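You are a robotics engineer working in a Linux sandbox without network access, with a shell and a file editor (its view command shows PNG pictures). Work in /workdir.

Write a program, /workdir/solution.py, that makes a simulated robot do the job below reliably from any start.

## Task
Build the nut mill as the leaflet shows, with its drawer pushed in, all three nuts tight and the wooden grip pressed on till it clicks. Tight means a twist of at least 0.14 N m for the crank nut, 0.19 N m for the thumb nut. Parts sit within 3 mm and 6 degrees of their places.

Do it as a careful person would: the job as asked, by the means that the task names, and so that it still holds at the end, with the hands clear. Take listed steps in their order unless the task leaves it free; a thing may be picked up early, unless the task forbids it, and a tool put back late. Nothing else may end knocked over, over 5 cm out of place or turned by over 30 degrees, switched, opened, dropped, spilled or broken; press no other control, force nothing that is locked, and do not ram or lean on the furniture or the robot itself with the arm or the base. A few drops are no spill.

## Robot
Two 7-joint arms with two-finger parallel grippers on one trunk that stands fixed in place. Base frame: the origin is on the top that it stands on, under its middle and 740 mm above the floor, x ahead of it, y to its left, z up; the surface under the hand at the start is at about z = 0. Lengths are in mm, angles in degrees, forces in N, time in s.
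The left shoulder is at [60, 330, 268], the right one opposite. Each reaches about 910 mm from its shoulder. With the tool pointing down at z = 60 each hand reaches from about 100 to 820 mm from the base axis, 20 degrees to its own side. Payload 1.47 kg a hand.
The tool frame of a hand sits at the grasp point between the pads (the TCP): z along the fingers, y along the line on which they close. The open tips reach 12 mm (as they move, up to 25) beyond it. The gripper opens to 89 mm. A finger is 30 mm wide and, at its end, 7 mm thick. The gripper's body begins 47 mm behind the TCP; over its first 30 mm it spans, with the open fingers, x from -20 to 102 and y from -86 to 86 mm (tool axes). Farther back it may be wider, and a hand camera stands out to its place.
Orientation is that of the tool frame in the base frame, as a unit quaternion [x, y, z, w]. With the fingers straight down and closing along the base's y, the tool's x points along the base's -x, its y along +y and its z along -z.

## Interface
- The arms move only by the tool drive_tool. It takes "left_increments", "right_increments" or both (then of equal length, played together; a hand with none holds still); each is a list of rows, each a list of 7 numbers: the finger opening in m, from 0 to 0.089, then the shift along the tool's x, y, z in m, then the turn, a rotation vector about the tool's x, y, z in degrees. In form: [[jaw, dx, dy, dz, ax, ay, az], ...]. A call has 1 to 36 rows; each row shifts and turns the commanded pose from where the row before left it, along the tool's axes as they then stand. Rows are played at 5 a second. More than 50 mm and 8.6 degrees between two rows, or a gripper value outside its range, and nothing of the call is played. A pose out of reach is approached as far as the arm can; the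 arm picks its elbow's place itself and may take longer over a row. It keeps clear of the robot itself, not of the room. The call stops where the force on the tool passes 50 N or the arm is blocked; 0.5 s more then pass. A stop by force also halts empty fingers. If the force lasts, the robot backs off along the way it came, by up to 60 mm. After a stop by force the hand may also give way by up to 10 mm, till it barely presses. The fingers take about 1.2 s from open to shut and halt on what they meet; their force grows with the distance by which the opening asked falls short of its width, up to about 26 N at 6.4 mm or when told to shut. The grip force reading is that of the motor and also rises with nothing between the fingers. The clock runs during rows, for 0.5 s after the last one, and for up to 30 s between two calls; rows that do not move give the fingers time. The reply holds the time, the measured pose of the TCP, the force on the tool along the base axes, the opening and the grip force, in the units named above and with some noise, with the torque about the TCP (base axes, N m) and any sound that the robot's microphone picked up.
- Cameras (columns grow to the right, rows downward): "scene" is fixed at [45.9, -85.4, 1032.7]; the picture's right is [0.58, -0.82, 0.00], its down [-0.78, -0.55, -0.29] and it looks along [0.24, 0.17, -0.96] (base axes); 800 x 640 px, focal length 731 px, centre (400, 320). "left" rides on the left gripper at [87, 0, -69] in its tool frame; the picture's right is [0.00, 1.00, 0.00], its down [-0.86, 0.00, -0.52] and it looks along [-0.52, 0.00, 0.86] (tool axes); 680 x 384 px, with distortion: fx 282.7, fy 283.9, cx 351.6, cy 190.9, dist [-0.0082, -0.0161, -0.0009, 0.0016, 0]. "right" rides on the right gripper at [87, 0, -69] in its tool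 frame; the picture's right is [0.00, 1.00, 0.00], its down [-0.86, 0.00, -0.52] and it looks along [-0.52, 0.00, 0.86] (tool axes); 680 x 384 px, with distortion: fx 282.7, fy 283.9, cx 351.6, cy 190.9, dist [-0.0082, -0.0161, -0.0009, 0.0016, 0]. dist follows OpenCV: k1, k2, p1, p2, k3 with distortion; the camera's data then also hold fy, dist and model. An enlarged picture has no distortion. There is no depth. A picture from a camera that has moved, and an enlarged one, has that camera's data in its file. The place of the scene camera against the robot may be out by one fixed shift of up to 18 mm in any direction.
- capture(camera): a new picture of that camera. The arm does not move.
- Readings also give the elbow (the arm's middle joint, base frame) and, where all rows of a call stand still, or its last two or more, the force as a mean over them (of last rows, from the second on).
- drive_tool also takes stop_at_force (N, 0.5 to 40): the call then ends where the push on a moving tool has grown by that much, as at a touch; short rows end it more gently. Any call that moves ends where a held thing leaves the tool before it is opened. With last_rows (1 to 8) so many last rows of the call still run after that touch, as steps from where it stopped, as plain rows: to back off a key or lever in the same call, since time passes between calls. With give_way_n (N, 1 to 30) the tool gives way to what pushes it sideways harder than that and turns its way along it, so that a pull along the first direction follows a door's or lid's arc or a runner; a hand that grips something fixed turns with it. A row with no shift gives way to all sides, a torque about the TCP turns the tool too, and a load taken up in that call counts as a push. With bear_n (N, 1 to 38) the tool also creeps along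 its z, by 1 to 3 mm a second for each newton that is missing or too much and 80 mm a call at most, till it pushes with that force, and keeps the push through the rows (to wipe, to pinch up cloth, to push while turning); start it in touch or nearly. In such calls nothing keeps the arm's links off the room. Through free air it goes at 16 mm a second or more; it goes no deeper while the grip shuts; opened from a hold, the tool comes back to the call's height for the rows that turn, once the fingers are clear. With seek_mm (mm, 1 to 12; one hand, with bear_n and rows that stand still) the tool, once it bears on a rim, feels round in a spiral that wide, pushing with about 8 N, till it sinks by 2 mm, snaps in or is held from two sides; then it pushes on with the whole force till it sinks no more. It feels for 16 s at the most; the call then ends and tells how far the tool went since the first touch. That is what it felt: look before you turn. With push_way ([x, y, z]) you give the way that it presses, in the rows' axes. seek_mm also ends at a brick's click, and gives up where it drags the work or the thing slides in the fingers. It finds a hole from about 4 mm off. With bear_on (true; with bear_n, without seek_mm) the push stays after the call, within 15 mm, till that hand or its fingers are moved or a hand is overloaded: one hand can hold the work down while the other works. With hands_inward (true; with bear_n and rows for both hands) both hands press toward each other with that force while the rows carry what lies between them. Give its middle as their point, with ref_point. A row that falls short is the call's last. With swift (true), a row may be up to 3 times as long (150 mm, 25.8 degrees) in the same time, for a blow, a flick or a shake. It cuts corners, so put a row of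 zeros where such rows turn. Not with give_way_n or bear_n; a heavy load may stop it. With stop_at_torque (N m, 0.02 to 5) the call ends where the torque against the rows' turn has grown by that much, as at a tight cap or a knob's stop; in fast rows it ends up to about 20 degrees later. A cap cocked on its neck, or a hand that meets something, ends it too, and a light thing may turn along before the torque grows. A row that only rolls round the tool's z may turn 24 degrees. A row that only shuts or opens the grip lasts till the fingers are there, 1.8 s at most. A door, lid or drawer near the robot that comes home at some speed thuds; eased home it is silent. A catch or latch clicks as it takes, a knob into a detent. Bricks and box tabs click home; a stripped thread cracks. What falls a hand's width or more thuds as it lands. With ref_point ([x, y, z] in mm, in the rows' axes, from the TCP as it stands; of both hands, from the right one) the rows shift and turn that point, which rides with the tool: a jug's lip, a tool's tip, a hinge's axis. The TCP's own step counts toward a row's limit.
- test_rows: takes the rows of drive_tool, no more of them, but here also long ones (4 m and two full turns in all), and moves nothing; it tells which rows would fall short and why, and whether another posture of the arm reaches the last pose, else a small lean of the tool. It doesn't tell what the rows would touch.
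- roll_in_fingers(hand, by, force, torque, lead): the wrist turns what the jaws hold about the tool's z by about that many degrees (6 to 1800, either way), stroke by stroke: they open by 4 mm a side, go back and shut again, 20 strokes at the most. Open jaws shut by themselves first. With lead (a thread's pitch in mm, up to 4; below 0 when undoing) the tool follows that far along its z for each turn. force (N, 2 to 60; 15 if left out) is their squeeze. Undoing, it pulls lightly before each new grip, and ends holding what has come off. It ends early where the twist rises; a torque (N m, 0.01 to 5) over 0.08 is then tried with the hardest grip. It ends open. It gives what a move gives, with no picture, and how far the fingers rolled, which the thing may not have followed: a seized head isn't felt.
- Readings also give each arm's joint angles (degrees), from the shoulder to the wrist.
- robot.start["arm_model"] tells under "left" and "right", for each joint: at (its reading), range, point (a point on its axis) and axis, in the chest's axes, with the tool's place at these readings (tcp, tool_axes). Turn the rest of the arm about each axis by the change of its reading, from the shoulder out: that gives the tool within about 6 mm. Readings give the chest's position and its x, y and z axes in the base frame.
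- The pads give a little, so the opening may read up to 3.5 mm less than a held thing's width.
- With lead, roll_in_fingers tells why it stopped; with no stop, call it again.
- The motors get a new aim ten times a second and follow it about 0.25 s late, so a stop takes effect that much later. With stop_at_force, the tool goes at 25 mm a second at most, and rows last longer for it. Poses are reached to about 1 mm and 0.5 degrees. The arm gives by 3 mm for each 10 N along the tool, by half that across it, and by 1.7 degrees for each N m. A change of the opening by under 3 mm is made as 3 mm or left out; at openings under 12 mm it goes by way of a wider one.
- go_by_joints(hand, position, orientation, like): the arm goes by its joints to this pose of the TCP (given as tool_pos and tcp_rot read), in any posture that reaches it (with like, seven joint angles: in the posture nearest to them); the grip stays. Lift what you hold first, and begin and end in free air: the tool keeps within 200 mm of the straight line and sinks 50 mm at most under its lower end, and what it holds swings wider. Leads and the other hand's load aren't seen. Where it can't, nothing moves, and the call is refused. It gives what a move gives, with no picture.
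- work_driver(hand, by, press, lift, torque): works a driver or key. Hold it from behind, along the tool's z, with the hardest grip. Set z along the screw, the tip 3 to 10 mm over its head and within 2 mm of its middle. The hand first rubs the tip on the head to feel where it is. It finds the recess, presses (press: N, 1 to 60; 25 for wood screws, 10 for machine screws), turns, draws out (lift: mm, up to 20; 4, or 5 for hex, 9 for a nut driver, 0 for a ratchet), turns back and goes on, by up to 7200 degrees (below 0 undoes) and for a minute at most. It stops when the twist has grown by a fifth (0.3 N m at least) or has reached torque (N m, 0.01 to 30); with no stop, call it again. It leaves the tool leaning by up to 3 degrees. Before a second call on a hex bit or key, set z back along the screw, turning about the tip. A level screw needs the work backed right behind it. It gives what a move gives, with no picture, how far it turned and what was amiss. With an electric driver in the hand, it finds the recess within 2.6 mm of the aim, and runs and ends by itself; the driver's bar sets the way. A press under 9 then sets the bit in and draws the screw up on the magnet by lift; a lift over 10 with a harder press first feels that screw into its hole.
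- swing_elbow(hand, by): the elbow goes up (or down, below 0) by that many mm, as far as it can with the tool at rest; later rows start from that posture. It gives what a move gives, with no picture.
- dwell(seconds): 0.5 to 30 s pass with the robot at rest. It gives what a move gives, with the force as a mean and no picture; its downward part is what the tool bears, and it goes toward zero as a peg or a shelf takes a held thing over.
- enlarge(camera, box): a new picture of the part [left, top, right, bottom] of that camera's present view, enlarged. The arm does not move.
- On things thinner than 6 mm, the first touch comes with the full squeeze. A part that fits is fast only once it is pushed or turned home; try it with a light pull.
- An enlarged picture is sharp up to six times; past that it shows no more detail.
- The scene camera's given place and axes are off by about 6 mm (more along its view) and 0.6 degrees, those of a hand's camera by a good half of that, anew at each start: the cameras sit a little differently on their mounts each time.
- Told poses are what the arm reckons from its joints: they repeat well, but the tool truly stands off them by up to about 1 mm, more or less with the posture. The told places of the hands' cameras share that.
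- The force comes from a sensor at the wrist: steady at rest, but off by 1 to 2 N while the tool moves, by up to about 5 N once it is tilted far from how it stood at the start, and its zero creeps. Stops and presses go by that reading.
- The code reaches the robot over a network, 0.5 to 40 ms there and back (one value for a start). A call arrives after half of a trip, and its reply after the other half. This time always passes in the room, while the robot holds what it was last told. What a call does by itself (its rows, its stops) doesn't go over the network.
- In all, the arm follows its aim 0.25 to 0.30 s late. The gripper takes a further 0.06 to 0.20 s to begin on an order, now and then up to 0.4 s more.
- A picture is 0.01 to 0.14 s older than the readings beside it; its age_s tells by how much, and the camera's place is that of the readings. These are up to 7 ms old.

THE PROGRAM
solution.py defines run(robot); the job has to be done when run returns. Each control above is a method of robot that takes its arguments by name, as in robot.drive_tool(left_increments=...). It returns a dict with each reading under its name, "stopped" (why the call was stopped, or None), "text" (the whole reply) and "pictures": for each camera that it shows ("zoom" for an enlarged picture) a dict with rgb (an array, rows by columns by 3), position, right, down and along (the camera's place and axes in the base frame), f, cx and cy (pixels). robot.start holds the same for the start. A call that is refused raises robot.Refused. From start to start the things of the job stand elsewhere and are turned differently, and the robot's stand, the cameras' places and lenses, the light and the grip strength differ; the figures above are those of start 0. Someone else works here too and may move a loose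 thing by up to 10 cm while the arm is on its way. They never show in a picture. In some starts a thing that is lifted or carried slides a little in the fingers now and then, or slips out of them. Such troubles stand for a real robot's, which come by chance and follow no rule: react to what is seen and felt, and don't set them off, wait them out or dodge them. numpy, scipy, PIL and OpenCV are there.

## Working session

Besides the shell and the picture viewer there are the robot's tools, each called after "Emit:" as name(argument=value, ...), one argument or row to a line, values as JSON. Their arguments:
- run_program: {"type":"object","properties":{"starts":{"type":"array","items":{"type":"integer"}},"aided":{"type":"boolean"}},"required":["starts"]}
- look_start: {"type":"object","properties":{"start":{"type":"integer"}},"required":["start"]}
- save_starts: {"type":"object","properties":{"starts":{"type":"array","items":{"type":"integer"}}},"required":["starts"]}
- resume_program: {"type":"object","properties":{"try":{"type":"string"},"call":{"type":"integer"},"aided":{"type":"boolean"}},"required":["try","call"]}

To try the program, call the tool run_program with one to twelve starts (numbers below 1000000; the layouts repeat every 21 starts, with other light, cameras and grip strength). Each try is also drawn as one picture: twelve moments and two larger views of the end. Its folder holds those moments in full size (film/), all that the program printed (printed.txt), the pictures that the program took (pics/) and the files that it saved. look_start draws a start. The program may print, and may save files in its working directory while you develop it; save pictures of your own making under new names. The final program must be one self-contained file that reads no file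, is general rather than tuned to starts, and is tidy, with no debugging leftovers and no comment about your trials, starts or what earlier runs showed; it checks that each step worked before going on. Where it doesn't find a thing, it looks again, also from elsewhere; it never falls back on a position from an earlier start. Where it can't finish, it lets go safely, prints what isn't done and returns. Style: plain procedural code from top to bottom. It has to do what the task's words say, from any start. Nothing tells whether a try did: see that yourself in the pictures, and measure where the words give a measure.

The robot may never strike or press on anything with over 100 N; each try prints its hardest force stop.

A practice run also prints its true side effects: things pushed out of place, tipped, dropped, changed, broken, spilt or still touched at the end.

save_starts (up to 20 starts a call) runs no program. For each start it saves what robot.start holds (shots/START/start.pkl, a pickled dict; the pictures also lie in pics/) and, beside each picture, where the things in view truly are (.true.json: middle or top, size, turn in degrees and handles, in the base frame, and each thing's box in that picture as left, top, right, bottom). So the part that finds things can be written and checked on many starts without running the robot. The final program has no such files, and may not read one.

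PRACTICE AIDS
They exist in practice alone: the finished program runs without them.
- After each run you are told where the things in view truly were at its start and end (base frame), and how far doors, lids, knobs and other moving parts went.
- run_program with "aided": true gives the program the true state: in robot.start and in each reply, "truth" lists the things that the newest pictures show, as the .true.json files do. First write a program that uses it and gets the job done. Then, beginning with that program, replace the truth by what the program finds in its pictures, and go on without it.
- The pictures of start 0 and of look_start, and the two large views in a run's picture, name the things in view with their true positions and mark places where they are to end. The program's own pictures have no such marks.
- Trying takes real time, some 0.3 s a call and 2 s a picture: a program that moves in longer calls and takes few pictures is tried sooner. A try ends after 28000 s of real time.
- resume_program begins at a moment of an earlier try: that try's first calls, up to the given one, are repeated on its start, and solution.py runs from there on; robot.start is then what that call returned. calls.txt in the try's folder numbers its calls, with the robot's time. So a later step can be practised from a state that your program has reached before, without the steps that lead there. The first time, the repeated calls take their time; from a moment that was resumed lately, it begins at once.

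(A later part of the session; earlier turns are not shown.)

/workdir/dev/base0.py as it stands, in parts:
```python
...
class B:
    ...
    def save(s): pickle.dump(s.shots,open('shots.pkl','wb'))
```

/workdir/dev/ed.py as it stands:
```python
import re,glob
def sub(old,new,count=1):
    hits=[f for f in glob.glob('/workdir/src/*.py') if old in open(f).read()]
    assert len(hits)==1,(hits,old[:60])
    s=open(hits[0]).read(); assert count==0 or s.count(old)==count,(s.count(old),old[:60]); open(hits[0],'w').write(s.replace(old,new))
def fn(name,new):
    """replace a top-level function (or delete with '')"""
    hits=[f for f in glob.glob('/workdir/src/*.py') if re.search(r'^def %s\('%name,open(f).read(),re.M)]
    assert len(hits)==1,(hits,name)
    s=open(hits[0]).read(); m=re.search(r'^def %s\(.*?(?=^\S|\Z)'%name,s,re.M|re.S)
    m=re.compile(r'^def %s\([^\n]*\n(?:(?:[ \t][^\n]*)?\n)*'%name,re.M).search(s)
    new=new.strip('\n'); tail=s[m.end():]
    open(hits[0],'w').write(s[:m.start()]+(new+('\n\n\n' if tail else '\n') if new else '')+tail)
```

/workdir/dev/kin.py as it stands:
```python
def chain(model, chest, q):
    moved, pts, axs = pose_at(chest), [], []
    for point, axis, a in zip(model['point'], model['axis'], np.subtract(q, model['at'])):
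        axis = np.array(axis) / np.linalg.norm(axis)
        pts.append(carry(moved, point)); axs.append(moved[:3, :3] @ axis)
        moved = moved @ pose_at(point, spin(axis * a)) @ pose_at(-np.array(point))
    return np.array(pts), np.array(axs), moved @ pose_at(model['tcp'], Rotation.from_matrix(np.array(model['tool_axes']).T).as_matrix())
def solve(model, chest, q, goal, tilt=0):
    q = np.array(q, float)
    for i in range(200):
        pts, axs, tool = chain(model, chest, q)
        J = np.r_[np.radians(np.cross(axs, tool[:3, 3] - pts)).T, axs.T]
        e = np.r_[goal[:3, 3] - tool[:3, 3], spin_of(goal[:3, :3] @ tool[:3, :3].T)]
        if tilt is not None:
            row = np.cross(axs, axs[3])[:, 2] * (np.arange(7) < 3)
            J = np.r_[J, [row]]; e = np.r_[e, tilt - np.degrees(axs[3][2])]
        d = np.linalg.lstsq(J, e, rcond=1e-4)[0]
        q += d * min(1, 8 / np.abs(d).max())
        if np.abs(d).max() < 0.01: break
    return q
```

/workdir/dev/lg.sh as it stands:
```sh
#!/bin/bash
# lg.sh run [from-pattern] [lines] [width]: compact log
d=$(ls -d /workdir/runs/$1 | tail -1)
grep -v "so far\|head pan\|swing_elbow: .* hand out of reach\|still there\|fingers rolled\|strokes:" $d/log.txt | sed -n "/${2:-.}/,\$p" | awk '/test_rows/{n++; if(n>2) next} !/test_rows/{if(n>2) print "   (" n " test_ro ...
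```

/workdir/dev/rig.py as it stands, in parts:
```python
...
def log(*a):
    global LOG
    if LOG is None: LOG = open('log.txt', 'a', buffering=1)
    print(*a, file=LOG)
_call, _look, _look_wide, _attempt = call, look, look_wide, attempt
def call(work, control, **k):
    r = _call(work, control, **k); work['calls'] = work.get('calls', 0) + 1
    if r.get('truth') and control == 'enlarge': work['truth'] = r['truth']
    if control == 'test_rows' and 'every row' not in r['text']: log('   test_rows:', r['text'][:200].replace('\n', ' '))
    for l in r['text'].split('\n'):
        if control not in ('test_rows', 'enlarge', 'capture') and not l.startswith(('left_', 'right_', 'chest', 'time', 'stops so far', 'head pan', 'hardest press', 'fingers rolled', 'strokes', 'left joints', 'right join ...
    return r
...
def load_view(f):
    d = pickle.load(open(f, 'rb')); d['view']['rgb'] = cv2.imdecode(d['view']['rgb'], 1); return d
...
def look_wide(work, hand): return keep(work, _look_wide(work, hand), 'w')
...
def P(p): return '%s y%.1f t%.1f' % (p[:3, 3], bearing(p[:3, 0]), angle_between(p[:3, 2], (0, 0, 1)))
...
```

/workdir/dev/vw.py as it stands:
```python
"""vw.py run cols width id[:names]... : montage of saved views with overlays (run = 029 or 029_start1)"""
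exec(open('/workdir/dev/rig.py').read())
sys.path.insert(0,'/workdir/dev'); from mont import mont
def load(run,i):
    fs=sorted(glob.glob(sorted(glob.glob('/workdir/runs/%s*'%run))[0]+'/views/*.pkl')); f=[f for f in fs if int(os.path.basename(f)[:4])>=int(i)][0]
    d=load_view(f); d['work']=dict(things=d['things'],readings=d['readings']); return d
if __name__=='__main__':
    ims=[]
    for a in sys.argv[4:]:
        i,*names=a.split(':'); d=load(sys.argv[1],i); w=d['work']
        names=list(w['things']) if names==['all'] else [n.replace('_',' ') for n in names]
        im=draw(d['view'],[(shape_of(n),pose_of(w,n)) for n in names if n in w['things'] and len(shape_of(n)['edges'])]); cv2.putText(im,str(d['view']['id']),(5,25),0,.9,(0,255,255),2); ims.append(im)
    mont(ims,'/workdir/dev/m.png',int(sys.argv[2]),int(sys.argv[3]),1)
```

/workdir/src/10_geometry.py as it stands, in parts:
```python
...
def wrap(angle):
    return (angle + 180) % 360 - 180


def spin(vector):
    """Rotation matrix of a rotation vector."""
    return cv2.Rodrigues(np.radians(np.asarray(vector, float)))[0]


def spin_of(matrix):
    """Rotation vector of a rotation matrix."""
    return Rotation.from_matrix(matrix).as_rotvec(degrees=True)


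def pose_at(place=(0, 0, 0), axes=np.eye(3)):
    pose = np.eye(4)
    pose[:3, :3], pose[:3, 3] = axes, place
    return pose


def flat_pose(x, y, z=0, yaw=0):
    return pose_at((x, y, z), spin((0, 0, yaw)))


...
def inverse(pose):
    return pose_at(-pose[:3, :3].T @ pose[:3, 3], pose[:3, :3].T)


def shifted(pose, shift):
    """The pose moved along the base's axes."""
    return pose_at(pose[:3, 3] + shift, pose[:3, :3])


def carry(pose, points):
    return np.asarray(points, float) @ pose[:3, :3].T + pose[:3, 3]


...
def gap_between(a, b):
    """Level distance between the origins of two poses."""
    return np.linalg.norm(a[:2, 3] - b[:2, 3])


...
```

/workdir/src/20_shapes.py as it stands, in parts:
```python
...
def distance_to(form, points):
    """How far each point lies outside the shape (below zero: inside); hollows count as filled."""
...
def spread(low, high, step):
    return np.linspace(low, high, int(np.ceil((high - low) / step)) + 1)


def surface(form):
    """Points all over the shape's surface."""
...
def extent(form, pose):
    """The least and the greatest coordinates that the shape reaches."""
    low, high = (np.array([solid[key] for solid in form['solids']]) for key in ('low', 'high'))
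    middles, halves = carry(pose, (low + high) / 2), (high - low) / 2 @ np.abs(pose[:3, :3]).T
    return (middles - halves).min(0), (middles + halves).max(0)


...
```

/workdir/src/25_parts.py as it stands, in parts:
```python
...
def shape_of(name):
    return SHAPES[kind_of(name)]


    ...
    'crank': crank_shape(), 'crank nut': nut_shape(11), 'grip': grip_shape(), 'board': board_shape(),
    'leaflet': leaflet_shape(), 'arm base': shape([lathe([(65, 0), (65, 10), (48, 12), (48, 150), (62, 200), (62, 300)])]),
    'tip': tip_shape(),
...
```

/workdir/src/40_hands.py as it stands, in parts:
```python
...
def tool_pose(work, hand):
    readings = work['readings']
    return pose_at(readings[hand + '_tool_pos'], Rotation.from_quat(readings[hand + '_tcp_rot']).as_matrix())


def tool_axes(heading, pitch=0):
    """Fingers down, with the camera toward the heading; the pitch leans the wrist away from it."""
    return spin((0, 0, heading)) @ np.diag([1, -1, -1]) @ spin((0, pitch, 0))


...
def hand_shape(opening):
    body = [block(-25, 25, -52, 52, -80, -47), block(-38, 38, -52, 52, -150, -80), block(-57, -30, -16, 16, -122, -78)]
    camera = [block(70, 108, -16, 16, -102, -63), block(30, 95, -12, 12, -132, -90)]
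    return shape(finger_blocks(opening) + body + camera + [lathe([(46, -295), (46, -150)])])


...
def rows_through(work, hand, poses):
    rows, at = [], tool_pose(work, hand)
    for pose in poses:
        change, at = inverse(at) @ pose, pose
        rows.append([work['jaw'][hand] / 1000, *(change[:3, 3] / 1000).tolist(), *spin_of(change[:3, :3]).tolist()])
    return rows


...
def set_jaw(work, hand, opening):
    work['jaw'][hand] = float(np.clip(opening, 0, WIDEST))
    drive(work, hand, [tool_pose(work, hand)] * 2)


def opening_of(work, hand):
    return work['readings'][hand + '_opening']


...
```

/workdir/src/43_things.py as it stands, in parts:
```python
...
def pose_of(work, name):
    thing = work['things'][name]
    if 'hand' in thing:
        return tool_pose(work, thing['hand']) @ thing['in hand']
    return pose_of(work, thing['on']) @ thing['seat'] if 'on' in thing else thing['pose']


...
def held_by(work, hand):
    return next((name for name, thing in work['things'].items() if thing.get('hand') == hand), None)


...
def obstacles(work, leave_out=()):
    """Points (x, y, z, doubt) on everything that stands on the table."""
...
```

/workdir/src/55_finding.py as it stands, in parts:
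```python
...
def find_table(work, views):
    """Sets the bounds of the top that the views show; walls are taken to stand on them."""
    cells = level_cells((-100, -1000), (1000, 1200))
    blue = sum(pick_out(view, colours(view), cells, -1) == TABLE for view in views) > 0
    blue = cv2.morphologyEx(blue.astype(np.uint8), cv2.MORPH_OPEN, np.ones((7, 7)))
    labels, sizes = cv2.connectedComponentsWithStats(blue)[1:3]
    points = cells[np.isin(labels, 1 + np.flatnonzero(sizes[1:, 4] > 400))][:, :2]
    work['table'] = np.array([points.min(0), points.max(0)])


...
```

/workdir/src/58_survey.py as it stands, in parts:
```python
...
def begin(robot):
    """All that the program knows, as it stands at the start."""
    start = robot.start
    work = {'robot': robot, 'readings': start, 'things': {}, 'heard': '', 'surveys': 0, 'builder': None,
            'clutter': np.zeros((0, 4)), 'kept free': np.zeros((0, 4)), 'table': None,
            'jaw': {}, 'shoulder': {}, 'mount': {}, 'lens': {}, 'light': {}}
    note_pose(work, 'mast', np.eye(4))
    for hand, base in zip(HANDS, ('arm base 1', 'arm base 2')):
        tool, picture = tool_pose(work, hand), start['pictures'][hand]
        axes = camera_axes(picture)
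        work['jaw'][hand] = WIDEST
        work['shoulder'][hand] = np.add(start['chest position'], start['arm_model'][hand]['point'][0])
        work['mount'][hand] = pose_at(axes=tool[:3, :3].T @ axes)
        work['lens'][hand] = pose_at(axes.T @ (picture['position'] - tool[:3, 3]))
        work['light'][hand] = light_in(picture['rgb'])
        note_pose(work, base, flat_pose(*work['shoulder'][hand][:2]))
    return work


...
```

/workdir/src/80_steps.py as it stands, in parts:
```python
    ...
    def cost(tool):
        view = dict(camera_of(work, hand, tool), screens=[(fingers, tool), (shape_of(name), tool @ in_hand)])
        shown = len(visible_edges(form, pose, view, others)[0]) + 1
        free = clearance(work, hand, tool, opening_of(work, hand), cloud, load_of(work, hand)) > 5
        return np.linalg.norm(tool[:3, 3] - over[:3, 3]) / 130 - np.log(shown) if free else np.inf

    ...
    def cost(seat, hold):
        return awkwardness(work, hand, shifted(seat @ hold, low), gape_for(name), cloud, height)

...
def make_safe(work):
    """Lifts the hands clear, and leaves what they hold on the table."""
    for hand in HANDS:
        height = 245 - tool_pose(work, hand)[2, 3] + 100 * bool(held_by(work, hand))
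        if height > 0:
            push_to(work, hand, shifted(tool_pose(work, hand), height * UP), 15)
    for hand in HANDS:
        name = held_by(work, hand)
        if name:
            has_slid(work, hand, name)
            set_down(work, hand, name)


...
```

```bash
cd /workdir; python dev/vw.py 031_start10 3 500 893:all 895:all 897:all 2>&1 | tail -3
cat > dev/exp.py <<'E'
exec(open('/workdir/dev/rig.py').read())
exec(open('/workdir/dev/kin.py').read())
def run(robot):
    work = begin(robot); h = 'left'; model = robot.start['arm_model'][h]; chest = robot.start['chest position']
    def st(tag): log(tag, work['readings']['time'], work['readings'][h + '_joint angles'], work['readings'][h + '_elbow'], work['readings'][h + '_tool_pos'])
    def to(goal, tag, tilt=0):
        q = solve(model, chest, work['readings'][h + '_joint angles'], goal, tilt)
        call(work, 'go_by_joints', hand=h, position=goal[:3, 3].tolist(), orientation=Rotation.from_matrix(goal[:3, :3]).as_quat().tolist(), like=np.round(q, 2).tolist()); st(tag)
    to(pose_at((416, 500, 300), tool_axes(20)), 'a')
    to(pose_at((450, 350, 260), tool_axes(0)), 'b')
    for a in (24, 24, -24, -24, -24, 24):
        call(work, 'drive_tool', left_increments=[[0.089, 0, 0, 0, 0, 0, a]] * 3); st('roll %d' % (3 * a))
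    for by in (60, 150, 400):
        try:
            r = call(work, 'roll_in_fingers', hand=h, by=by, lead=1.25, torque=0.3); st('rif %d' % by)
        except robot.Refused as e: log(e)
    S = np.array([60, 330, 0.]); b = -50
    to(pose_at((400, 200, 260), tool_axes(100)), 'b')
    for jaw in (37, 60):
      set_jaw(work, h, jaw)
      for roll, pitch, z in [(170, 30, 25), (170, 45, 25), (170, 60, 20), (170, 75, 20), (170, 60, 60), (170, 75, 60), (170, 75, 120), (150, 45, 25), (150, 60, 20), (150, 75, 20), (135, 60, 20), (170, 15, 25), (170, 0, 25), (135, 0, 25), (90, 0, 25)]:
            out = spin((0, 0, b)) @ (1, 0, 0)
            poses = [pose_at(S + out * 300 + z * UP + 60 * UP, tool_axes(b + roll, pitch)), pose_at(S + out * 280 + z * UP, tool_axes(b + roll, pitch)), pose_at(S + out * 60 + z * UP, tool_axes(b + roll, pitch))]
            r = _call(work, 'test_rows', left_increments=rows_through(work, h, poses))
            log('T', jaw, roll, pitch, z, r['text'][27:130])
E
```

```text
(no output)
```

Emit:
run_program(
  starts=[2],
  aided=true,
)

```text
start 2: the program ran to its end; ended at 26 s after 44 calls; force stops 0; side effects: none; picture: runs/033_start2/film.png
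truly, at the start (base frame, mm): mill body middle [390.0, 449.0, 73.0], turned -78.0 degrees; meal drawer middle [242.0, 536.0, 19.0], turned -179.0 degrees; burr ring middle [193.0, 783.0, 12.0], turned -106.0 degrees; cone shaft middle [486.0, 213.0, 73.0], turned -91.0 degrees; brass hopper middle [346.0, 685.0, 26.0], turned 55.0 degrees; bridge bar middle [441.0, 213.0, 23.0], turned -91.0 degrees; nylon bush middle [377.0, 576.0, 5.0], turned -120.0 degrees; knurled collar middle [103.0, 258.0, 8.0], turned 175.0 degrees; crank arm middle [305.0, 233.0, 16.0], turned 101.0 degrees; long spacer middle [459.0, 595.0, 30.0], turned 102.0 degrees; long spacer middle [396.0, 845.0, 30.0], turned 60.0 degrees; wooden grip middle [259.0, 386.0, 12.0], turned -41.0 degrees; crank nut middle [192.0, 398.0, 9.0], turned -15.0 degrees; thumb nut middle [512.0, 351.0, 9.0], turned -72.0 degrees; thumb nut middle [289.0, 138.0, 9.0], turned 50.0 degrees; kulfi mould middle [321.0, 26.0, 43.0], turned 90.0 degrees
truly, at the end (base frame, mm): mill body middle [390.0, 449.0, 73.0], turned -78.0 degrees; meal drawer middle [242.0, 536.0, 19.0], turned -179.0 degrees; burr ring middle [193.0, 783.0, 12.0], turned -106.0 degrees; cone shaft middle [486.0, 213.0, 73.0], turned -91.0 degrees; brass hopper middle [346.0, 685.0, 26.0], turned 55.0 degrees; bridge bar middle [441.0, 213.0, 23.0], turned -91.0 degrees; nylon bush middle [377.0, 576.0, 5.0], turned -120.0 degrees; knurled collar middle [103.0, 258.0, 8.0], turned 175.0 degrees; crank arm middle [305.0, 233.0, 16.0], turned 101.0 degrees; long spacer middle [459.0, 595.0, 30.0], turned 102.0 degrees; long spacer middle [396.0, 845.0, 30.0], turned 60.0 degrees; wooden grip middle [259.0, 386.0, 12.0], turned -41.0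 degrees; crank nut middle [192.0, 398.0, 9.0], turned -15.0 degrees; thumb nut middle [512.0, 351.0, 9.0], turned -72.0 degrees; thumb nut middle [289.0, 138.0, 9.0], turned 50.0 degrees; parts board middle [444.0, 213.0, 9.0], turned -91.0 degrees
```

```bash
cd /workdir; d=$(ls -d runs/*_start2 | tail -1); echo $d; cut -c1-220 $d/log.txt | grep -v "^right_\|^chest"
```

```text
runs/033_start2
a 2.7 [-27.2, -16.1, 1.5, 121.7, 0.4, 74.7, -6.0] [33.1, 314.9, 564.1] [416.2, 500.0, 299.9]
b 4.0 [-3.0, -16.3, 0.2, 128.5, 0.0, 67.8, -2.7] [28.0, 328.0, 564.1] [449.8, 349.0, 259.7]
roll 72 5.1 [5.9, -16.6, -8.1, 128.6, -2.4, 67.7, -73.2] [26.9, 340.9, 563.9] [450.1, 350.5, 259.9]
roll 72 6.4 [15.1, -17.1, -16.3, 128.4, -4.9, 68.0, -142.7] [27.1, 353.9, 563.1] [450.0, 349.8, 260.1]
roll -72 7.6 [5.9, -16.6, -7.9, 128.5, -2.4, 67.8, -72.7] [27.1, 340.9, 564.0] [449.9, 349.6, 259.8]
roll -72 8.8 [-3.0, -16.3, 0.1, 128.4, 0.0, 67.9, -2.6] [28.0, 328.0, 564.1] [450.0, 349.9, 259.9]
roll -72 9.9 [-11.7, -16.3, 7.7, 128.3, 2.5, 68.0, 67.2] [30.1, 317.1, 564.0] [450.0, 350.4, 259.8]
roll 72 11.2 [-2.6, -16.2, -0.3, 128.3, -0.1, 68.0, -2.9] [29.2, 329.0, 564.1] [450.1, 350.1, 259.6]
   #9 roll_in_fingers: stopped: the jaws are shut, and hold nothing
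rif 60 14.5 [-2.6, -16.2, -0.2, 128.2, -0.1, 68.1, -3.0] [29.2, 329.0, 564.1] [450.3, 349.7, 260.3]
   #10 roll_in_fingers: stopped: the jaws are shut, and hold nothing
rif 150 16.6 [-2.6, -16.2, -0.2, 128.2, -0.1, 68.1, -3.0] [29.2, 329.0, 564.1] [450.3, 349.7, 260.3]
   #11 roll_in_fingers: stopped: the jaws are shut, and hold nothing
rif 400 18.6 [-2.6, -16.2, -0.2, 128.2, -0.1, 68.1, -3.0] [29.2, 329.0, 564.1] [450.3, 349.7, 260.3]
b 21.8 [20.6, -21.6, 0.4, 133.0, 0.0, 68.6, 121.0] [5.0, 350.0, 560.1] [399.9, 199.7, 259.9]
T 37 170 30 25  row 1, 2, 3 (row 1: the arm would meet the other arm; short by 111.0 mm and 16.0 degrees; no clear pos
T 37 170 45 25  row 1, 2, 3 (row 1: the arm would meet the other arm; short by 138.0 mm and 27.0 degrees; no clear pos
T 37 170 60 20  row 1, 2, 3 (row 1: the arm would meet the other arm; short by 158.0 mm and 39.0 degrees; no clear pos
T 37 170 75 20  row 1, 2, 3 (row 1: the arm would meet the other arm; short by 180.0 mm and 55.0 degrees; no clear pos
T 37 170 60 60  row 1, 2, 3 (row 1: the arm would meet the other arm; short by 138.0 mm and 38.0 degrees; no clear pos
T 37 170 75 60  row 1, 2, 3 (row 1: the arm would meet the other arm; short by 165.0 mm and 56.0 degrees; no clear pos
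T 37 170 75 120  row 1, 2, 3 (row 1: the arm would meet the other arm; short by 143.0 mm and 56.0 degrees; no clear pos
T 37 150 45 25  row 1, 2, 3 (row 1: the arm would meet the other arm; short by 139.0 mm and 25.0 degrees; no clear pos
T 37 150 60 20  row 1, 2, 3 (row 1: the arm would meet the other arm; short by 160.0 mm and 38.0 degrees; no clear pos
T 37 150 75 20  row 1, 2, 3 (row 1: the arm would meet the other arm; short by 172.0 mm and 51.0 degrees; no clear pos
T 37 135 60 20  row 1, 2, 3 (row 1: the arm would meet the other arm; short by 158.0 mm and 39.0 degrees; no clear pos
T 37 170 15 25  row 3 (row 3: the arm would meet the robot's body; short by 90.0 mm and 0.0 degrees; no clear posture 
T 37 170 0 25  row 3 (row 3: the arm would meet the robot's body; short by 147.0 mm and 0.0 degrees; no clear posture
T 37 135 0 25  row 3 (row 3: the arm would meet the robot's body; short by 132.0 mm and 0.0 degrees; no clear posture
T 37 90 0 25  row 3 (row 3: joint 4 at its end (1 is at the shoulder); short by 121.0 mm and 0.0 degrees; no clear p
T 60 170 30 25  row 1, 2, 3 (row 1: the arm would meet the other arm; short by 111.0 mm and 16.0 degrees; no clear pos
T 60 170 45 25  row 1, 2, 3 (row 1: the arm would meet the other arm; short by 138.0 mm and 27.0 degrees; no clear pos
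T 60 170 60 20  row 1, 2, 3 (row 1: the arm would meet the other arm; short by 158.0 mm and 39.0 degrees; no clear pos
T 60 170 75 20  row 1, 2, 3 (row 1: the arm would meet the other arm; short by 180.0 mm and 55.0 degrees; no clear pos
T 60 170 60 60  row 1, 2, 3 (row 1: the arm would meet the other arm; short by 138.0 mm and 38.0 degrees; no clear pos
T 60 170 75 60  row 1, 2, 3 (row 1: the arm would meet the other arm; short by 165.0 mm and 56.0 degrees; no clear pos
T 60 170 75 120  row 1, 2, 3 (row 1: the arm would meet the other arm; short by 143.0 mm and 56.0 degrees; no clear pos
T 60 150 45 25  row 1, 2, 3 (row 1: the arm would meet the other arm; short by 139.0 mm and 25.0 degrees; no clear pos
T 60 150 60 20  row 1, 2, 3 (row 1: the arm would meet the other arm; short by 160.0 mm and 38.0 degrees; no clear pos
T 60 150 75 20  row 1, 2, 3 (row 1: the arm would meet the other arm; short by 172.0 mm and 51.0 degrees; no clear pos
T 60 135 60 20  row 1, 2, 3 (row 1: the arm would meet the other arm; short by 158.0 mm and 39.0 degrees; no clear pos
T 60 170 15 25  row 3 (row 3: the arm would meet the robot's body; short by 90.0 mm and 0.0 degrees; no clear posture 
T 60 170 0 25  row 3 (row 3: the arm would meet the robot's body; short by 147.0 mm and 0.0 degrees; no clear posture
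T 60 135 0 25  row 3 (row 3: the arm would meet the robot's body; short by 132.0 mm and 0.0 degrees; no clear posture
T 60 90 0 25  row 3 (row 3: joint 4 at its end (1 is at the shoulder); short by 121.0 mm and 0.0 degrees; no clear p
```

View /workdir/dev/m.png

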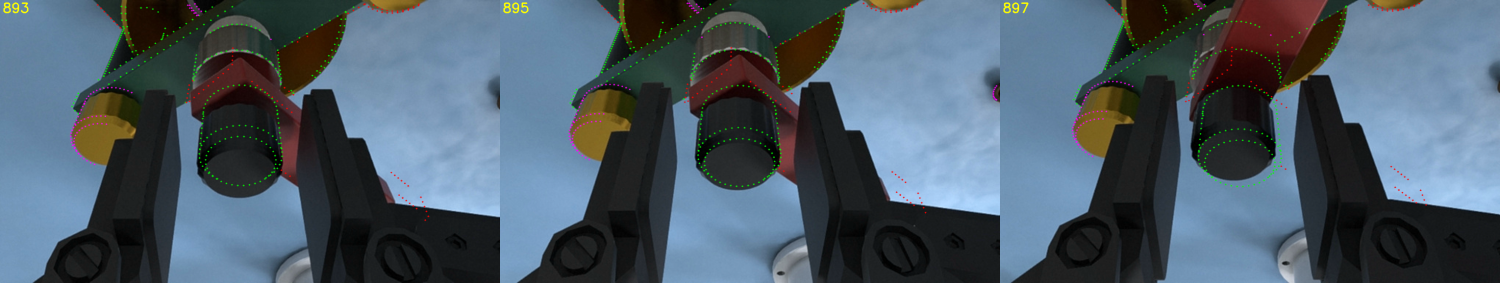

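```bash
cd /workdir; ls runs/031_start10/film runs/031_start10/pics | head -40; sed -n '886,905p' runs/031_start10/calls.txt; grep -n "#89[0-9]\|#90[0-5]" runs/031_start10/log.txt | cut -c1-260; dev/lg.sh '031_start10' 'STEP crank 7\|STEP crank 8' 14 200
```

```text
runs/031_start10/film:
00_0s.png
01_41s.png
02_108s.png
03_159s.png
04_253s.png
05_352s.png
06_547s.png
07_751s.png
08_950s.png
09_1171s.png
10_1481s.png
11_1727s.png

runs/031_start10/pics:
000_left.json
000_left.png
000_right.json
000_right.png
000_scene.json
000_scene.png
002_zoom.json
002_zoom.png
003_zoom.json
003_zoom.png
004_zoom.json
004_zoom.png
005_zoom.json
005_zoom.png
006_zoom.json
006_zoom.png
008_zoom.json
008_zoom.png
009_zoom.json
009_zoom.png
010_zoom.json
010_zoom.png
011_zoom.json
011_zoom.png
012_zoom.json
886 1314.7 s test_rows
887 1315.5 s swing_elbow
888 1322.3 s drive_tool
889 1323.2 s swing_elbow
890 1326.9 s drive_tool
891 1329.7 s drive_tool
892 1379.6 s roll_in_fingers
893 1379.6 s enlarge
894 1430.4 s roll_in_fingers
895 1430.4 s enlarge
896 1481.1 s roll_in_fingers
897 1481.1 s enlarge
898 1482.2 s drive_tool
899 1483.8 s drive_tool
900 1485.1 s drive_tool
901 1485.3 s test_rows
902 1486.6 s swing_elbow
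903 1493.3 s drive_tool
904 1494.2 s swing_elbow
905 1498.0 s drive_tool
306:#891 fork short 0.3 t1330 [371.  210.1 195.4] h65 F [0.6, -0.3, 0.3] op 25.9 cpu81
307:#892 rolled t1380 [448.9 245.1 201.8] h-28 F [0.6, 0.6, 1.6] op 33.3 cpu81
309:#894 rolled t1430 [450.6 244.8 200. ] h-28 F [0.7, 0.6, 1.4] op 33.6 cpu82
311:#896 rolled t1481 [451.5 243.8 198.3] h-28 F [0.0, 0.3, 1.3] op 32.6 cpu82
313:   #902 swing_elbow: right hand out of reach, approached as far as the arm can: row 1
314:   #904 swing_elbow: right hand out of reach, approached as far as the arm can: row 1
STEP crank 828 MB 273
 measure crank [246.5 2.1 0.1] y142.3 t0.2 moved [1.2 0.1 0.5] 0.0 score ['0.76']
#839 gripped crank t1268 [201.9 36. 26.5] h-38 F [1.1, 0.7, 1.5] op 19.8
 held crank [0 0.1 0 ] 0.73
 peek [-1.2 29.5 -12.3]
 aim tip [449.7 245.7 57. ] y-72.2 t0.0 moved [-0.1 0.3 0 ] -5.1 0.52
 slid? crank [-0.1 -0.1 0.1] [0 0.1 0 ] 0.73 [-0.1 -0.1 0.2] [-0.1 0 0 ] 0.72 true [0.1 0.5 -0.4]
#853 down crank short -0.2 t1281 [396.5 228.4 185.8] h18 F [0.4, 0.2, 3.6] op 19.8
 seated crank [0 0.1 -1.5] tilt 1.6 0.44 1.00
CHECKPOINT step13 call 856
STEP crank nut 856 MB 273
 measure crank nut [274.5 75.7 0 ] y-60.0 t0.0 moved [0.4 0.3 0 ] 0.0 score ['0.58']
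#871 gripped crank nut t1302 [274.7 75.6 28.6] h-45 F [0.8, 0.6, 1.3] op 21.8
 held crank nut [0 0.2 0 ] 0.52
```

```bash
cd /workdir; python - <<'E'
from PIL import Image
im=Image.open('runs/031_start10/film/10_1481s.png'); print(im.size); im.save('dev/m.png')
E
grep -n "891\|892\|896" runs/031_start10/printed.txt | head; python - <<'E'
import sys; sys.path.insert(0,'/workdir/dev')
exec(open('/workdir/dev/rig.py').read())
for i in (893,895,897):
    d=load_view('/workdir/runs/031_start10/views/%04d.pkl'%i); print(d['readings']); w={'things':d['things'],'readings':d['readings']}; print(P(pose_of(w,'crank')), carry(pose_of(w,'crank'),(76,0,32)))
E
```

```text
(640, 400)
{'left_tool_pos': [448.9, 245.1, 201.8], 'left_tcp_rot': [0.971, -0.238, -0.003, -0.006], 'left_opening': 33.3, 'right_tool_pos': [371.7, 210.1, 195.5], 'right_tcp_rot': [0.649, 0.405, 0.548, -0.339], 'right_opening': 25.9}
[449.7 245.7 158. ] y-161.3 t1.6 [377.2 222.1 189.5]
{'left_tool_pos': [450.6, 244.8, 200.0], 'left_tcp_rot': [0.971, -0.239, -0.009, -0.008], 'left_opening': 33.6, 'right_tool_pos': [371.7, 210.1, 195.5], 'right_tcp_rot': [0.649, 0.405, 0.548, -0.339], 'right_opening': 25.9}
[449.7 245.7 158. ] y-161.3 t1.6 [377.2 222.1 189.5]
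{'left_tool_pos': [451.5, 243.8, 198.3], 'left_tcp_rot': [0.97, -0.243, -0.012, -0.012], 'left_opening': 32.6, 'right_tool_pos': [371.7, 210.1, 195.5], 'right_tcp_rot': [0.649, 0.405, 0.548, -0.339], 'right_opening': 25.6}
[449.7 245.7 158. ] y-161.3 t1.6 [377.2 222.1 189.5]
```

View /workdir/dev/m.png

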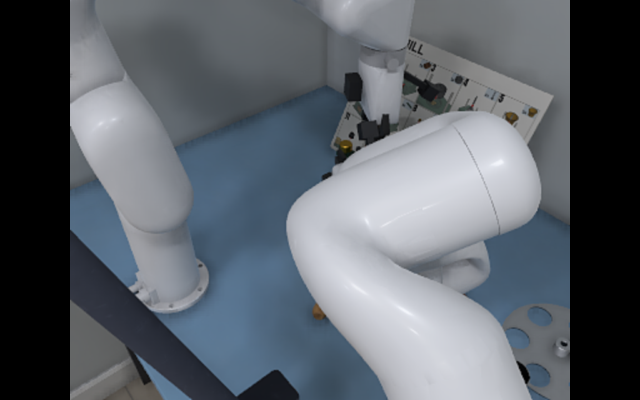

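```bash
cd /workdir
python - <<'E'
import pickle,numpy as np
from scipy.spatial.transform import Rotation as R
np.set_printoptions(precision=2,suppress=True)
for n in (0,2,8):
  s=pickle.load(open('shots/%d/start.pkl'%n,'rb'))
  for h,sg in (('left',-1),('right',1)):
    m=s['arm_model'][h]; q=np.array(m['at'])*[sg,1,sg,1,sg,1,sg]; p=np.array(m['point'])
    U=R.from_euler('ZYZ',q[:3],degrees=True); F=U*R.from_euler('Y',q[3],degrees=True); W=F*R.from_euler('ZY',q[4:6],degrees=True); T=W*R.from_euler('Z',q[6],degrees=True)
    print(n,h,U.inv().apply(p[3]-p[0]),F.inv().apply(p[4]-p[3]),W.inv().apply(m['tcp']-p[4]),(T.inv()*R.from_matrix(np.array(m['tool_axes']).T)).as_rotvec(degrees=True), s['chest position'], p[0], np.array(s[h+'_tool_pos'])-m['tcp']-s['chest position'], m['range'][3], s[h+'_tool_pos'])
E
```

```text
0 left [ 52.48  -0.04 293.07] [-77.49   0.09 342.55] [-75.98   0.01 246.76] [  0.01   0.01 179.99] [-0.1, -0.0, 267.8] [ 60. 330.   0.] [0.  0.1 0.1] [-3.0, 181.0] [416.6, 201.3, 280.4]
0 right [ 52.51  -0.04 293.08] [-77.48   0.01 342.49] [-75.99   0.03 246.86] [   0.01   -0.   -179.99] [-0.1, -0.0, 267.8] [  60. -330.    0.] [0.3 0.1 0.1] [-3.0, 181.0] [446.6, -122.0, 279.3]
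2 left [ 52.53  -0.03 293.05] [-77.51  -0.01 342.52] [-75.92   0.07 246.77] [   0.      0.   -179.99] [-0.1, 0.0, 268.1] [ 60. 330.   0.] [-0.2  0.1 -0.1] [-3.0, 181.0] [67.9, 730.3, 269.3]
2 right [ 52.53  -0.02 292.99] [-77.52  -0.   342.45] [-75.94   0.01 246.85] [   0.01   -0.02 -180.  ] [-0.1, 0.0, 268.1] [  60. -330.    0.] [-0.   0.2 -0.1] [-3.0, 181.0] [461.0, 38.9, 270.3]
8 left [ 52.55   0.03 293.01] [-77.49  -0.07 342.51] [-75.93   0.01 246.81] [   0.     -0.01 -180.  ] [-0.1, -0.0, 268.0] [ 60. 330.   0.] [ 0.1 -0.2  0.1] [-3.0, 181.0] [427.0, 266.9, 267.8]
8 right [ 52.48   0.03 293.05] [-77.45  -0.   342.58] [-76.02  -0.05 246.74] [  0.01   0.   179.99] [-0.1, -0.0, 268.0] [  60. -330.    0.] [ 0.2  0.  -0.2] [-3.0, 181.0] [386.7, -62.1, 280.3]
```

```bash
cd /workdir; cat > src/45_routes.py <<'E'
# ---------------------------------------------------------------------------------------------
# The arms' postures
# ---------------------------------------------------------------------------------------------

# From shoulder to elbow, wrist and grasp point, each in the axes of its own link.
UPPER_ARM, FOREARM, HAND = np.array([(52.5, 0, 293), (-77.5, 0, 342.5), (-76, 0, 246.8)])
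# Balls (x, y, z, radius) that fill the left elbow and forearm, in the forearm's axes.
BALLS = np.array([(0, 0, 0, 58), (0, 50, 0, 52), (0, 95, 0, 48), (-55, 70, 60, 52), (-77, 20, 130, 52),
                  (-77, 0, 200, 52), (-77, 0, 270, 68), (-77, 0, 342, 68)], float)
ACROSS = np.array([0, 1.0, 0])


def side_of(hand):
    return 1 if hand == 'left' else -1


def other_hand(hand):
    return HANDS[hand == 'left']


def spins(axis, angles):
    return Rotation.from_rotvec(np.outer(angles, axis), degrees=True).as_matrix()


def units(vectors):
    return vectors / np.linalg.norm(vectors, axis=-1, keepdims=True)


def angle_of(sine, cosine):
    return np.degrees(np.arctan2(sine, cosine))


def joints_of(work, hand):
    return np.array(work['readings'][hand + '_joint angles'])


def arm_at(work, hand, postures):
    """The tool's poses and the arm's balls for rows of joint angles."""
    turns = list(map(spins, [-side_of(hand) * UP, ACROSS] * 4, np.transpose(postures)))
    upper = turns[0] @ turns[1] @ turns[2]
    fore = upper @ turns[3]
    wrist = fore @ turns[4] @ turns[5]
    elbows, tools = work['shoulder'][hand] + upper @ UPPER_ARM, np.tile(np.eye(4), (len(upper), 1, 1))
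    tools[:, :3, :3], tools[:, :3, 3] = wrist @ turns[6] * (-1, -1, 1), elbows + fore @ FOREARM + wrist @ HAND
    balls = np.tile(BALLS * (1, side_of(hand), 1, 1), (len(upper), 1, 1))
    balls[..., :3] = elbows[:, None] + balls[..., :3] @ fore.transpose(0, 2, 1)
    return tools, balls


def postures_for(work, hand, pose):
    """Rows of joint angles that take the tool to the pose, and how far each tips the elbow aside."""
    upper_length, fore_length = np.linalg.norm([UPPER_ARM, FOREARM], axis=1)
    out, axes = pose[:3, 3] - work['shoulder'][hand], pose[:3, :3] * (-1, -1, 1)
    roll = wrap(angle_of(*(np.cross(UP, out) @ axes)[:2]) + np.arange(0, 360, 5))
    wrist = axes @ spins(UP, -roll)
    way = out - wrist @ HAND
    span = np.linalg.norm(way, axis=1)
    able = (span > 100) & (span < upper_length + fore_length - 12)
    span, way = span.clip(100, upper_length + fore_length - 12), units(way)
    at_wrist = np.arccos((span ** 2 + fore_length ** 2 - upper_length ** 2) / (2 * span * fore_length))
    at_shoulder = np.arccos((span ** 2 + upper_length ** 2 - fore_length ** 2) / (2 * span * upper_length))
    dip = at_wrist - np.arctan(FOREARM[0] / FOREARM[2])
    bend = np.degrees(dip + at_shoulder + np.arctan(UPPER_ARM[0] / UPPER_ARM[2]))
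    # The elbow has to stand so that the forearm is square to the wrist's hinge.
    top = units(UP - way[:, 2:] * way)
    aside = np.cross(top, way)
    along, above, beside = ((wrist[:, :, 1] * axis).sum(1) for axis in (way, top, aside))
    cosine = along / np.tan(dip) / np.hypot(above, beside)
    swivel = np.arctan2(beside, above) - np.sign(beside) * np.arccos(cosine.clip(-1, 1))
    raised = np.cos(swivel)[:, None] * top + np.sin(swivel)[:, None] * aside
    hinge, forward = np.cross(raised, way), np.cos(dip)[:, None] * way - np.sin(dip)[:, None] * raised
    fore = np.stack([np.cross(hinge, forward), hinge, forward], -1)
    upper, last = fore @ spins(ACROSS, -bend), fore.transpose(0, 2, 1) @ wrist
    ahead = np.where(upper[:, 2, 0] > 0, -1, 1)
    postures = np.c_[angle_of(ahead * upper[:, 1, 2], ahead * upper[:, 0, 2]),
                     ahead * np.degrees(np.arccos(upper[:, 2, 2].clip(-1, 1))),
                     angle_of(ahead * upper[:, 2, 1], -ahead * upper[:, 2, 0]), bend,
                     angle_of(-last[:, 0, 1], last[:, 1, 1]), angle_of(-last[:, 2, 0], last[:, 2, 2]), roll]
    postures[:, ::2] *= -side_of(hand)
    able &= np.abs(cosine) < 1
    return postures[able], np.degrees(swivel[able])


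def wall_room(work, low, high):
    """How far boxes with those corners stay from the walls."""
    (_, right), (back, left) = work['table']
    return np.minimum.reduce([back - high[..., 0], left - high[..., 1], low[..., 1] - right])


def arm_room(work, balls):
    """For each posture, how far its balls stay from the walls and the mast."""
    centres, radii = balls[..., :3], balls[..., 3:]
    mast = np.linalg.norm(centres[..., :2], axis=-1) - radii[..., 0] - 55
    return np.minimum(wall_room(work, centres - radii, centres + radii), mast).min(1)


def best_posture(work, hand, pose, like=None):
    """The joint angles that suit the pose best, and their strain, which is infinite where none will do."""
    postures, swivel = postures_for(work, hand, pose)
    if not len(postures):
        return None, np.inf
    low, high = work['ranges'][hand].T
    slack, room = np.minimum(postures - low, high - postures).min(1), arm_room(work, arm_at(work, hand, postures)[1])
    strain = ((swivel / 25) ** 2 + (postures[:, 2] / 70) ** 2 + (postures[:, 4] / 100) ** 2 + (postures[:, 6] / 130) ** 4
              + (1 - slack / 15).clip(0) ** 2 + (2 - room / 25).clip(0) ** 2)
    strain[(slack < 3) | (room < 8) | (np.abs(swivel) > 60)] = np.inf
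    best = np.argmin(strain if like is None else strain + (((postures - like) / 20) ** 2).sum(1))
    return postures[best], strain[best]


# ---------------------------------------------------------------------------------------------
# Room to move
# ---------------------------------------------------------------------------------------------

ROOMY = 25
# About how far the hand goes for a degree of each joint.
LEVERS = np.array([8, 6, 4, 5, 4, 4, 1.5])


def around(cloud, place, reach):
    return cloud[(np.abs(cloud[:, 0] - place[0]) < reach) & (np.abs(cloud[:, 1] - place[1]) < reach)]


def room_round(form, pose, cloud):
    """How far the shape is from the cloud, up to ROOMY."""
    (low, high), (x, y, z, doubt) = extent(form, pose), cloud.T
    reach = doubt + ROOMY
    near = cloud[(z + reach > low[2]) & (x + reach > low[0]) & (x - reach < high[0]) & (y + reach > low[1]) & (y - reach < high[1])]
    points, reach = carry(inverse(pose), near[:, :3]), near[:, 3:] + ROOMY
    inside = ((points + reach > form['low']) & (points - reach < form['high'])).all(1)
    return np.min(distance_to(form, points[inside]) - near[inside, 3], initial=ROOMY)


def hand_room(work, pose, opening, cloud, load=None):
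    """How far a hand and its load (a shape and its pose in the tool) stay from cloud, walls and table."""
    form = hand_shape(opening)
    low, high = extent(form, pose)
    room = min(room_round(form, pose, cloud), 6 * low[2], wall_room(work, low, high) - 5)
    return min(room, room_round(load[0], pose @ load[1], cloud)) if load else room


def forearm_room(work, hand, balls, cloud):
    """How far the balls of one posture stay from the cloud, the arm's own base left aside."""
    tall = cloud[cloud[:, 2] + cloud[:, 3] > (balls[:, 2] - balls[:, 3]).min() - ROOMY]
    tall = tall[np.linalg.norm(tall[:, :2] - work['shoulder'][hand][:2], axis=1) > 70]
    gaps = cdist(balls[:, :3], tall[:, :3]) - balls[:, 3:] - tall[:, 3]
    return min(np.min(gaps, initial=ROOMY), arm_room(work, balls[None])[0])


def awkwardness(work, hand, pose, opening, cloud, height=0, load=None):
    """How ill a pose suits the hand, coming straight down to it from that height; infinite if it won't do."""
    joints, strain = best_posture(work, hand, pose)
    if np.isinf(strain):
        return np.inf
    room = forearm_room(work, hand, arm_at(work, hand, [joints])[1][0], cloud)
    for z in spread(0, height, 18):
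        room = min(room, hand_room(work, shifted(pose, z * UP), opening, cloud, load))
        if room < 1:
            return np.inf
    return 12 / room + strain


def fits(work, hand, pose, opening, cloud, height=0, load=None):
    return np.isfinite(awkwardness(work, hand, pose, opening, cloud, height, load))


def ranked(options, cost):
    """The options of finite cost, the cheapest first."""
    costs = [cost(option) for option in options]
    return [options[i] for i in np.argsort(costs, kind='stable') if np.isfinite(costs[i])]


def load_of(work, hand):
    name = held_by(work, hand)
    return name and (shape_of(name), work['things'][name]['in hand'])


def arm_cloud(work, hand):
    """Points (x, y, z, radius) that stand for an arm and its hand as they are."""
    balls = arm_at(work, hand, [joints_of(work, hand)])[1][0]
    upper = np.linspace((*work['shoulder'][hand], 100), balls[0], 4)
    skin = carry(tool_pose(work, hand), surface(hand_shape(opening_of(work, hand)))[::3])
    return np.vstack([np.vstack([balls, upper]) + (0, 0, 0, 10), np.c_[skin, np.full(len(skin), 3)]])


def detours(work, hand, start, goal):
    """Ever longer ways from one pose to another (up, across and down), as the poses on the way."""
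    def raised(pose, height):
        return [shifted(pose, (height - pose[2, 3]) * UP)] if height > pose[2, 3] + 5 else []

    lower, higher = sorted((start[2, 3], goal[2, 3]))
    if gap_between(start, goal) < 70 or lower > 160:
        yield [], [], []
    for height in (max(higher, 160), max(higher, 160) + 40, 250, 290, 330):
        yield raised(start, height), [], raised(goal, height)
    dice = np.random.default_rng(0)
    for _ in range(120):
        out, reach, height, roll = dice.uniform((-45, 260, 170, -160), (30, 450, 350, 160)) * (side_of(hand), 1, 1, 1)
        middle = flat_pose(*work['shoulder'][hand][:2], 0, out) @ pose_at((reach, 0, height), tool_axes(roll))
        yield raised(start, dice.uniform(start[2, 3] - 20, height)), [middle], raised(goal, dice.uniform(goal[2, 3] - 20, height))


def steps_through(stops, rates):
    """Postures on the way through the stops, so close that the change of the joints times the rates is under 1."""
    return np.vstack([np.linspace(a, b, int(np.abs(b - a) @ rates) + 2)[1:] for a, b in zip(stops, stops[1:])])


def find_route(work, hand, goal, like):
    """Postures that lead to the goal through free air, from the present one on, or None."""
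    start, load = tool_pose(work, hand), load_of(work, hand)
    cloud = np.vstack([obstacles(work), arm_cloud(work, other_hand(hand))])
    opening = max(opening_of(work, hand), work['jaw'][hand])
    first, (last, strain) = joints_of(work, hand), best_posture(work, hand, goal, like)

    def room(pose, balls):
        return min(hand_room(work, pose, opening, cloud, load), forearm_room(work, hand, balls, cloud))

    def free(pose, balls):
        need = min(max(gap, -3) - 1 + 0.1 * np.linalg.norm(pose[:3, 3] - place) for place, gap in ends)
        return room(pose, balls) >= min(need, 12)

    if np.isinf(strain):
        return None
    ends = [(pose[:3, 3], room(pose, balls)) for pose, balls in zip(*arm_at(work, hand, [first, last]))]
    for way in detours(work, hand, start, goal) if ends[1][1] > -3 else ():
        stops = [best_posture(work, hand, pose, near) for poses, near in zip(way, (first, None, last)) for pose in poses]
        if all(np.isfinite(strain) for _, strain in stops):
            route = [first, *(joints for joints, _ in stops), last]
            poses, balls = arm_at(work, hand, steps_through(route, LEVERS / 22))
            if all(map(free, poses[3::6], balls[3::6])) and all(map(free, poses, balls)):
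                return route
    return None


def travel(work, hand, goal, onward=()):
    """Takes the hand to the goal if there is a way; tells whether it is there and can go on through the onward poses."""
    route = find_route(work, hand, goal, best_posture(work, hand, onward[-1])[0] if len(onward) else None)
    if route is None:
        log('   no route', hand, P(goal))
        return False
    postures = steps_through(route, LEVERS / 650)
    for joints, pose in zip(postures, arm_at(work, hand, postures)[0]):
        try:
            reply = call(work, 'go_by_joints', hand=hand, position=pose[:3, 3].tolist(), like=joints.tolist(),
                         orientation=Rotation.from_matrix(pose[:3, :3]).as_quat().tolist())
        except work['robot'].Refused:
            log('   refused', hand, P(pose), joints, 'for', P(goal))
            return False
        if reply['stopped']:
            raise RuntimeError(f'the {hand} hand was {reply["stopped"]}')
    if not held_by(work, hand) and abs(opening_of(work, hand) - work['jaw'][hand]) > 2:
        set_jaw(work, hand, work['jaw'][hand])
    rows = rows_through(work, hand, onward)
    return not rows or 'every row is in reach' in call(work, 'test_rows', **{hand + '_increments': rows})['text']


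def station(hand, x, y, heading, pitch):
    """A tool pose high over the table for the left hand, or its mirror image for the right one."""
    return pose_at((x, side_of(hand) * y, 300), tool_axes(side_of(hand) * heading, pitch))


def park(work, hand):
    """Takes the hand up and out of the other one's way."""
    for x, y, heading in ((320, 560, 40), (390, 330, 0), (350, 300, 0)):
        goal = station(hand, x, y, heading, 0)
        miss = inverse(tool_pose(work, hand)) @ goal
        if np.linalg.norm(miss[:3, 3]) < 5 and np.linalg.norm(spin_of(miss[:3, :3])) < 5 or travel(work, hand, goal):
            return
    raise RuntimeError(f'there is no way back for the {hand} hand')
E
python - <<'E'
import sys; sys.path.insert(0,'/workdir/dev')
from ed import *
sub("from scipy.spatial.transform import Rotation","from scipy.spatial.distance import cdist\nfrom scipy.spatial.transform import Rotation")
sub("'jaw': {}, 'shoulder': {},","'jaw': {}, 'shoulder': {}, 'ranges': {},")
sub("        work['mount'][hand] =","        work['ranges'][hand] = np.array(start['arm_model'][hand]['range'])\n        work['mount'][hand] =")
sub("""        for hand in HANDS:
            call(work, 'swing_elbow', hand=hand, by=300)
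            views.append(look_wide(work, hand))
""","""        views = [look_wide(work, hand) for hand in HANDS]
""")
sub("""    work['table'] = np.array([points.min(0), points.max(0)])""","""    arms = np.vstack([arm_cloud(work, hand) for hand in HANDS])
    low, high = (arms[:, :2] - arms[:, 3:] + 10).min(0), (arms[:, :2] + arms[:, 3:] - 10).max(0)
    points = np.vstack([points, (points[0, 0], low[1]), high])
    work['table'] = np.array([points.min(0), points.max(0)])""")
sub("(48, 12), (48, 150), (62, 200), (62, 300)","(48, 12), (48, 150), (62, 200), (62, 300)")
E
grep -n "clearance(\|np.isfinite(awk" src/*.py
```

```text
src/45_routes.py:164:    return np.isfinite(awkwardness(work, hand, pose, opening, cloud, height, load))
src/60_handling.py:92:                clearance(work, hand, goal, gape_for(name), obstacles(work, [name])) > 0:
src/70_siting.py:46:    return any(all(clearance(work, helper, pose @ pose_at((0, 0, back)), 26, cloud) > 5 for back in (0, -45))
src/70_siting.py:51:    return all(np.isfinite(awkwardness(work, work['builder'], mill @ pose @ hold, gape_for('drawer'), cloud, 50))
src/70_siting.py:60:            and any(np.isfinite(awkwardness(work, hand, mill @ pose, 0, cloud, 50)) for pose in pushing_poses(-140))
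src/70_siting.py:61:            and all(clearance(work, hand, pose, 35, cloud) > 4 for pose in nuts)
src/80_steps.py:137:        free = clearance(work, hand, tool, opening_of(work, hand), cloud, load_of(work, hand)) > 5
src/80_steps.py:260:        if clearance(work, helper, pose, 26, cloud) > 0 and travel(work, helper, pose @ pose_at((0, 0, -45)), [pose]):
```

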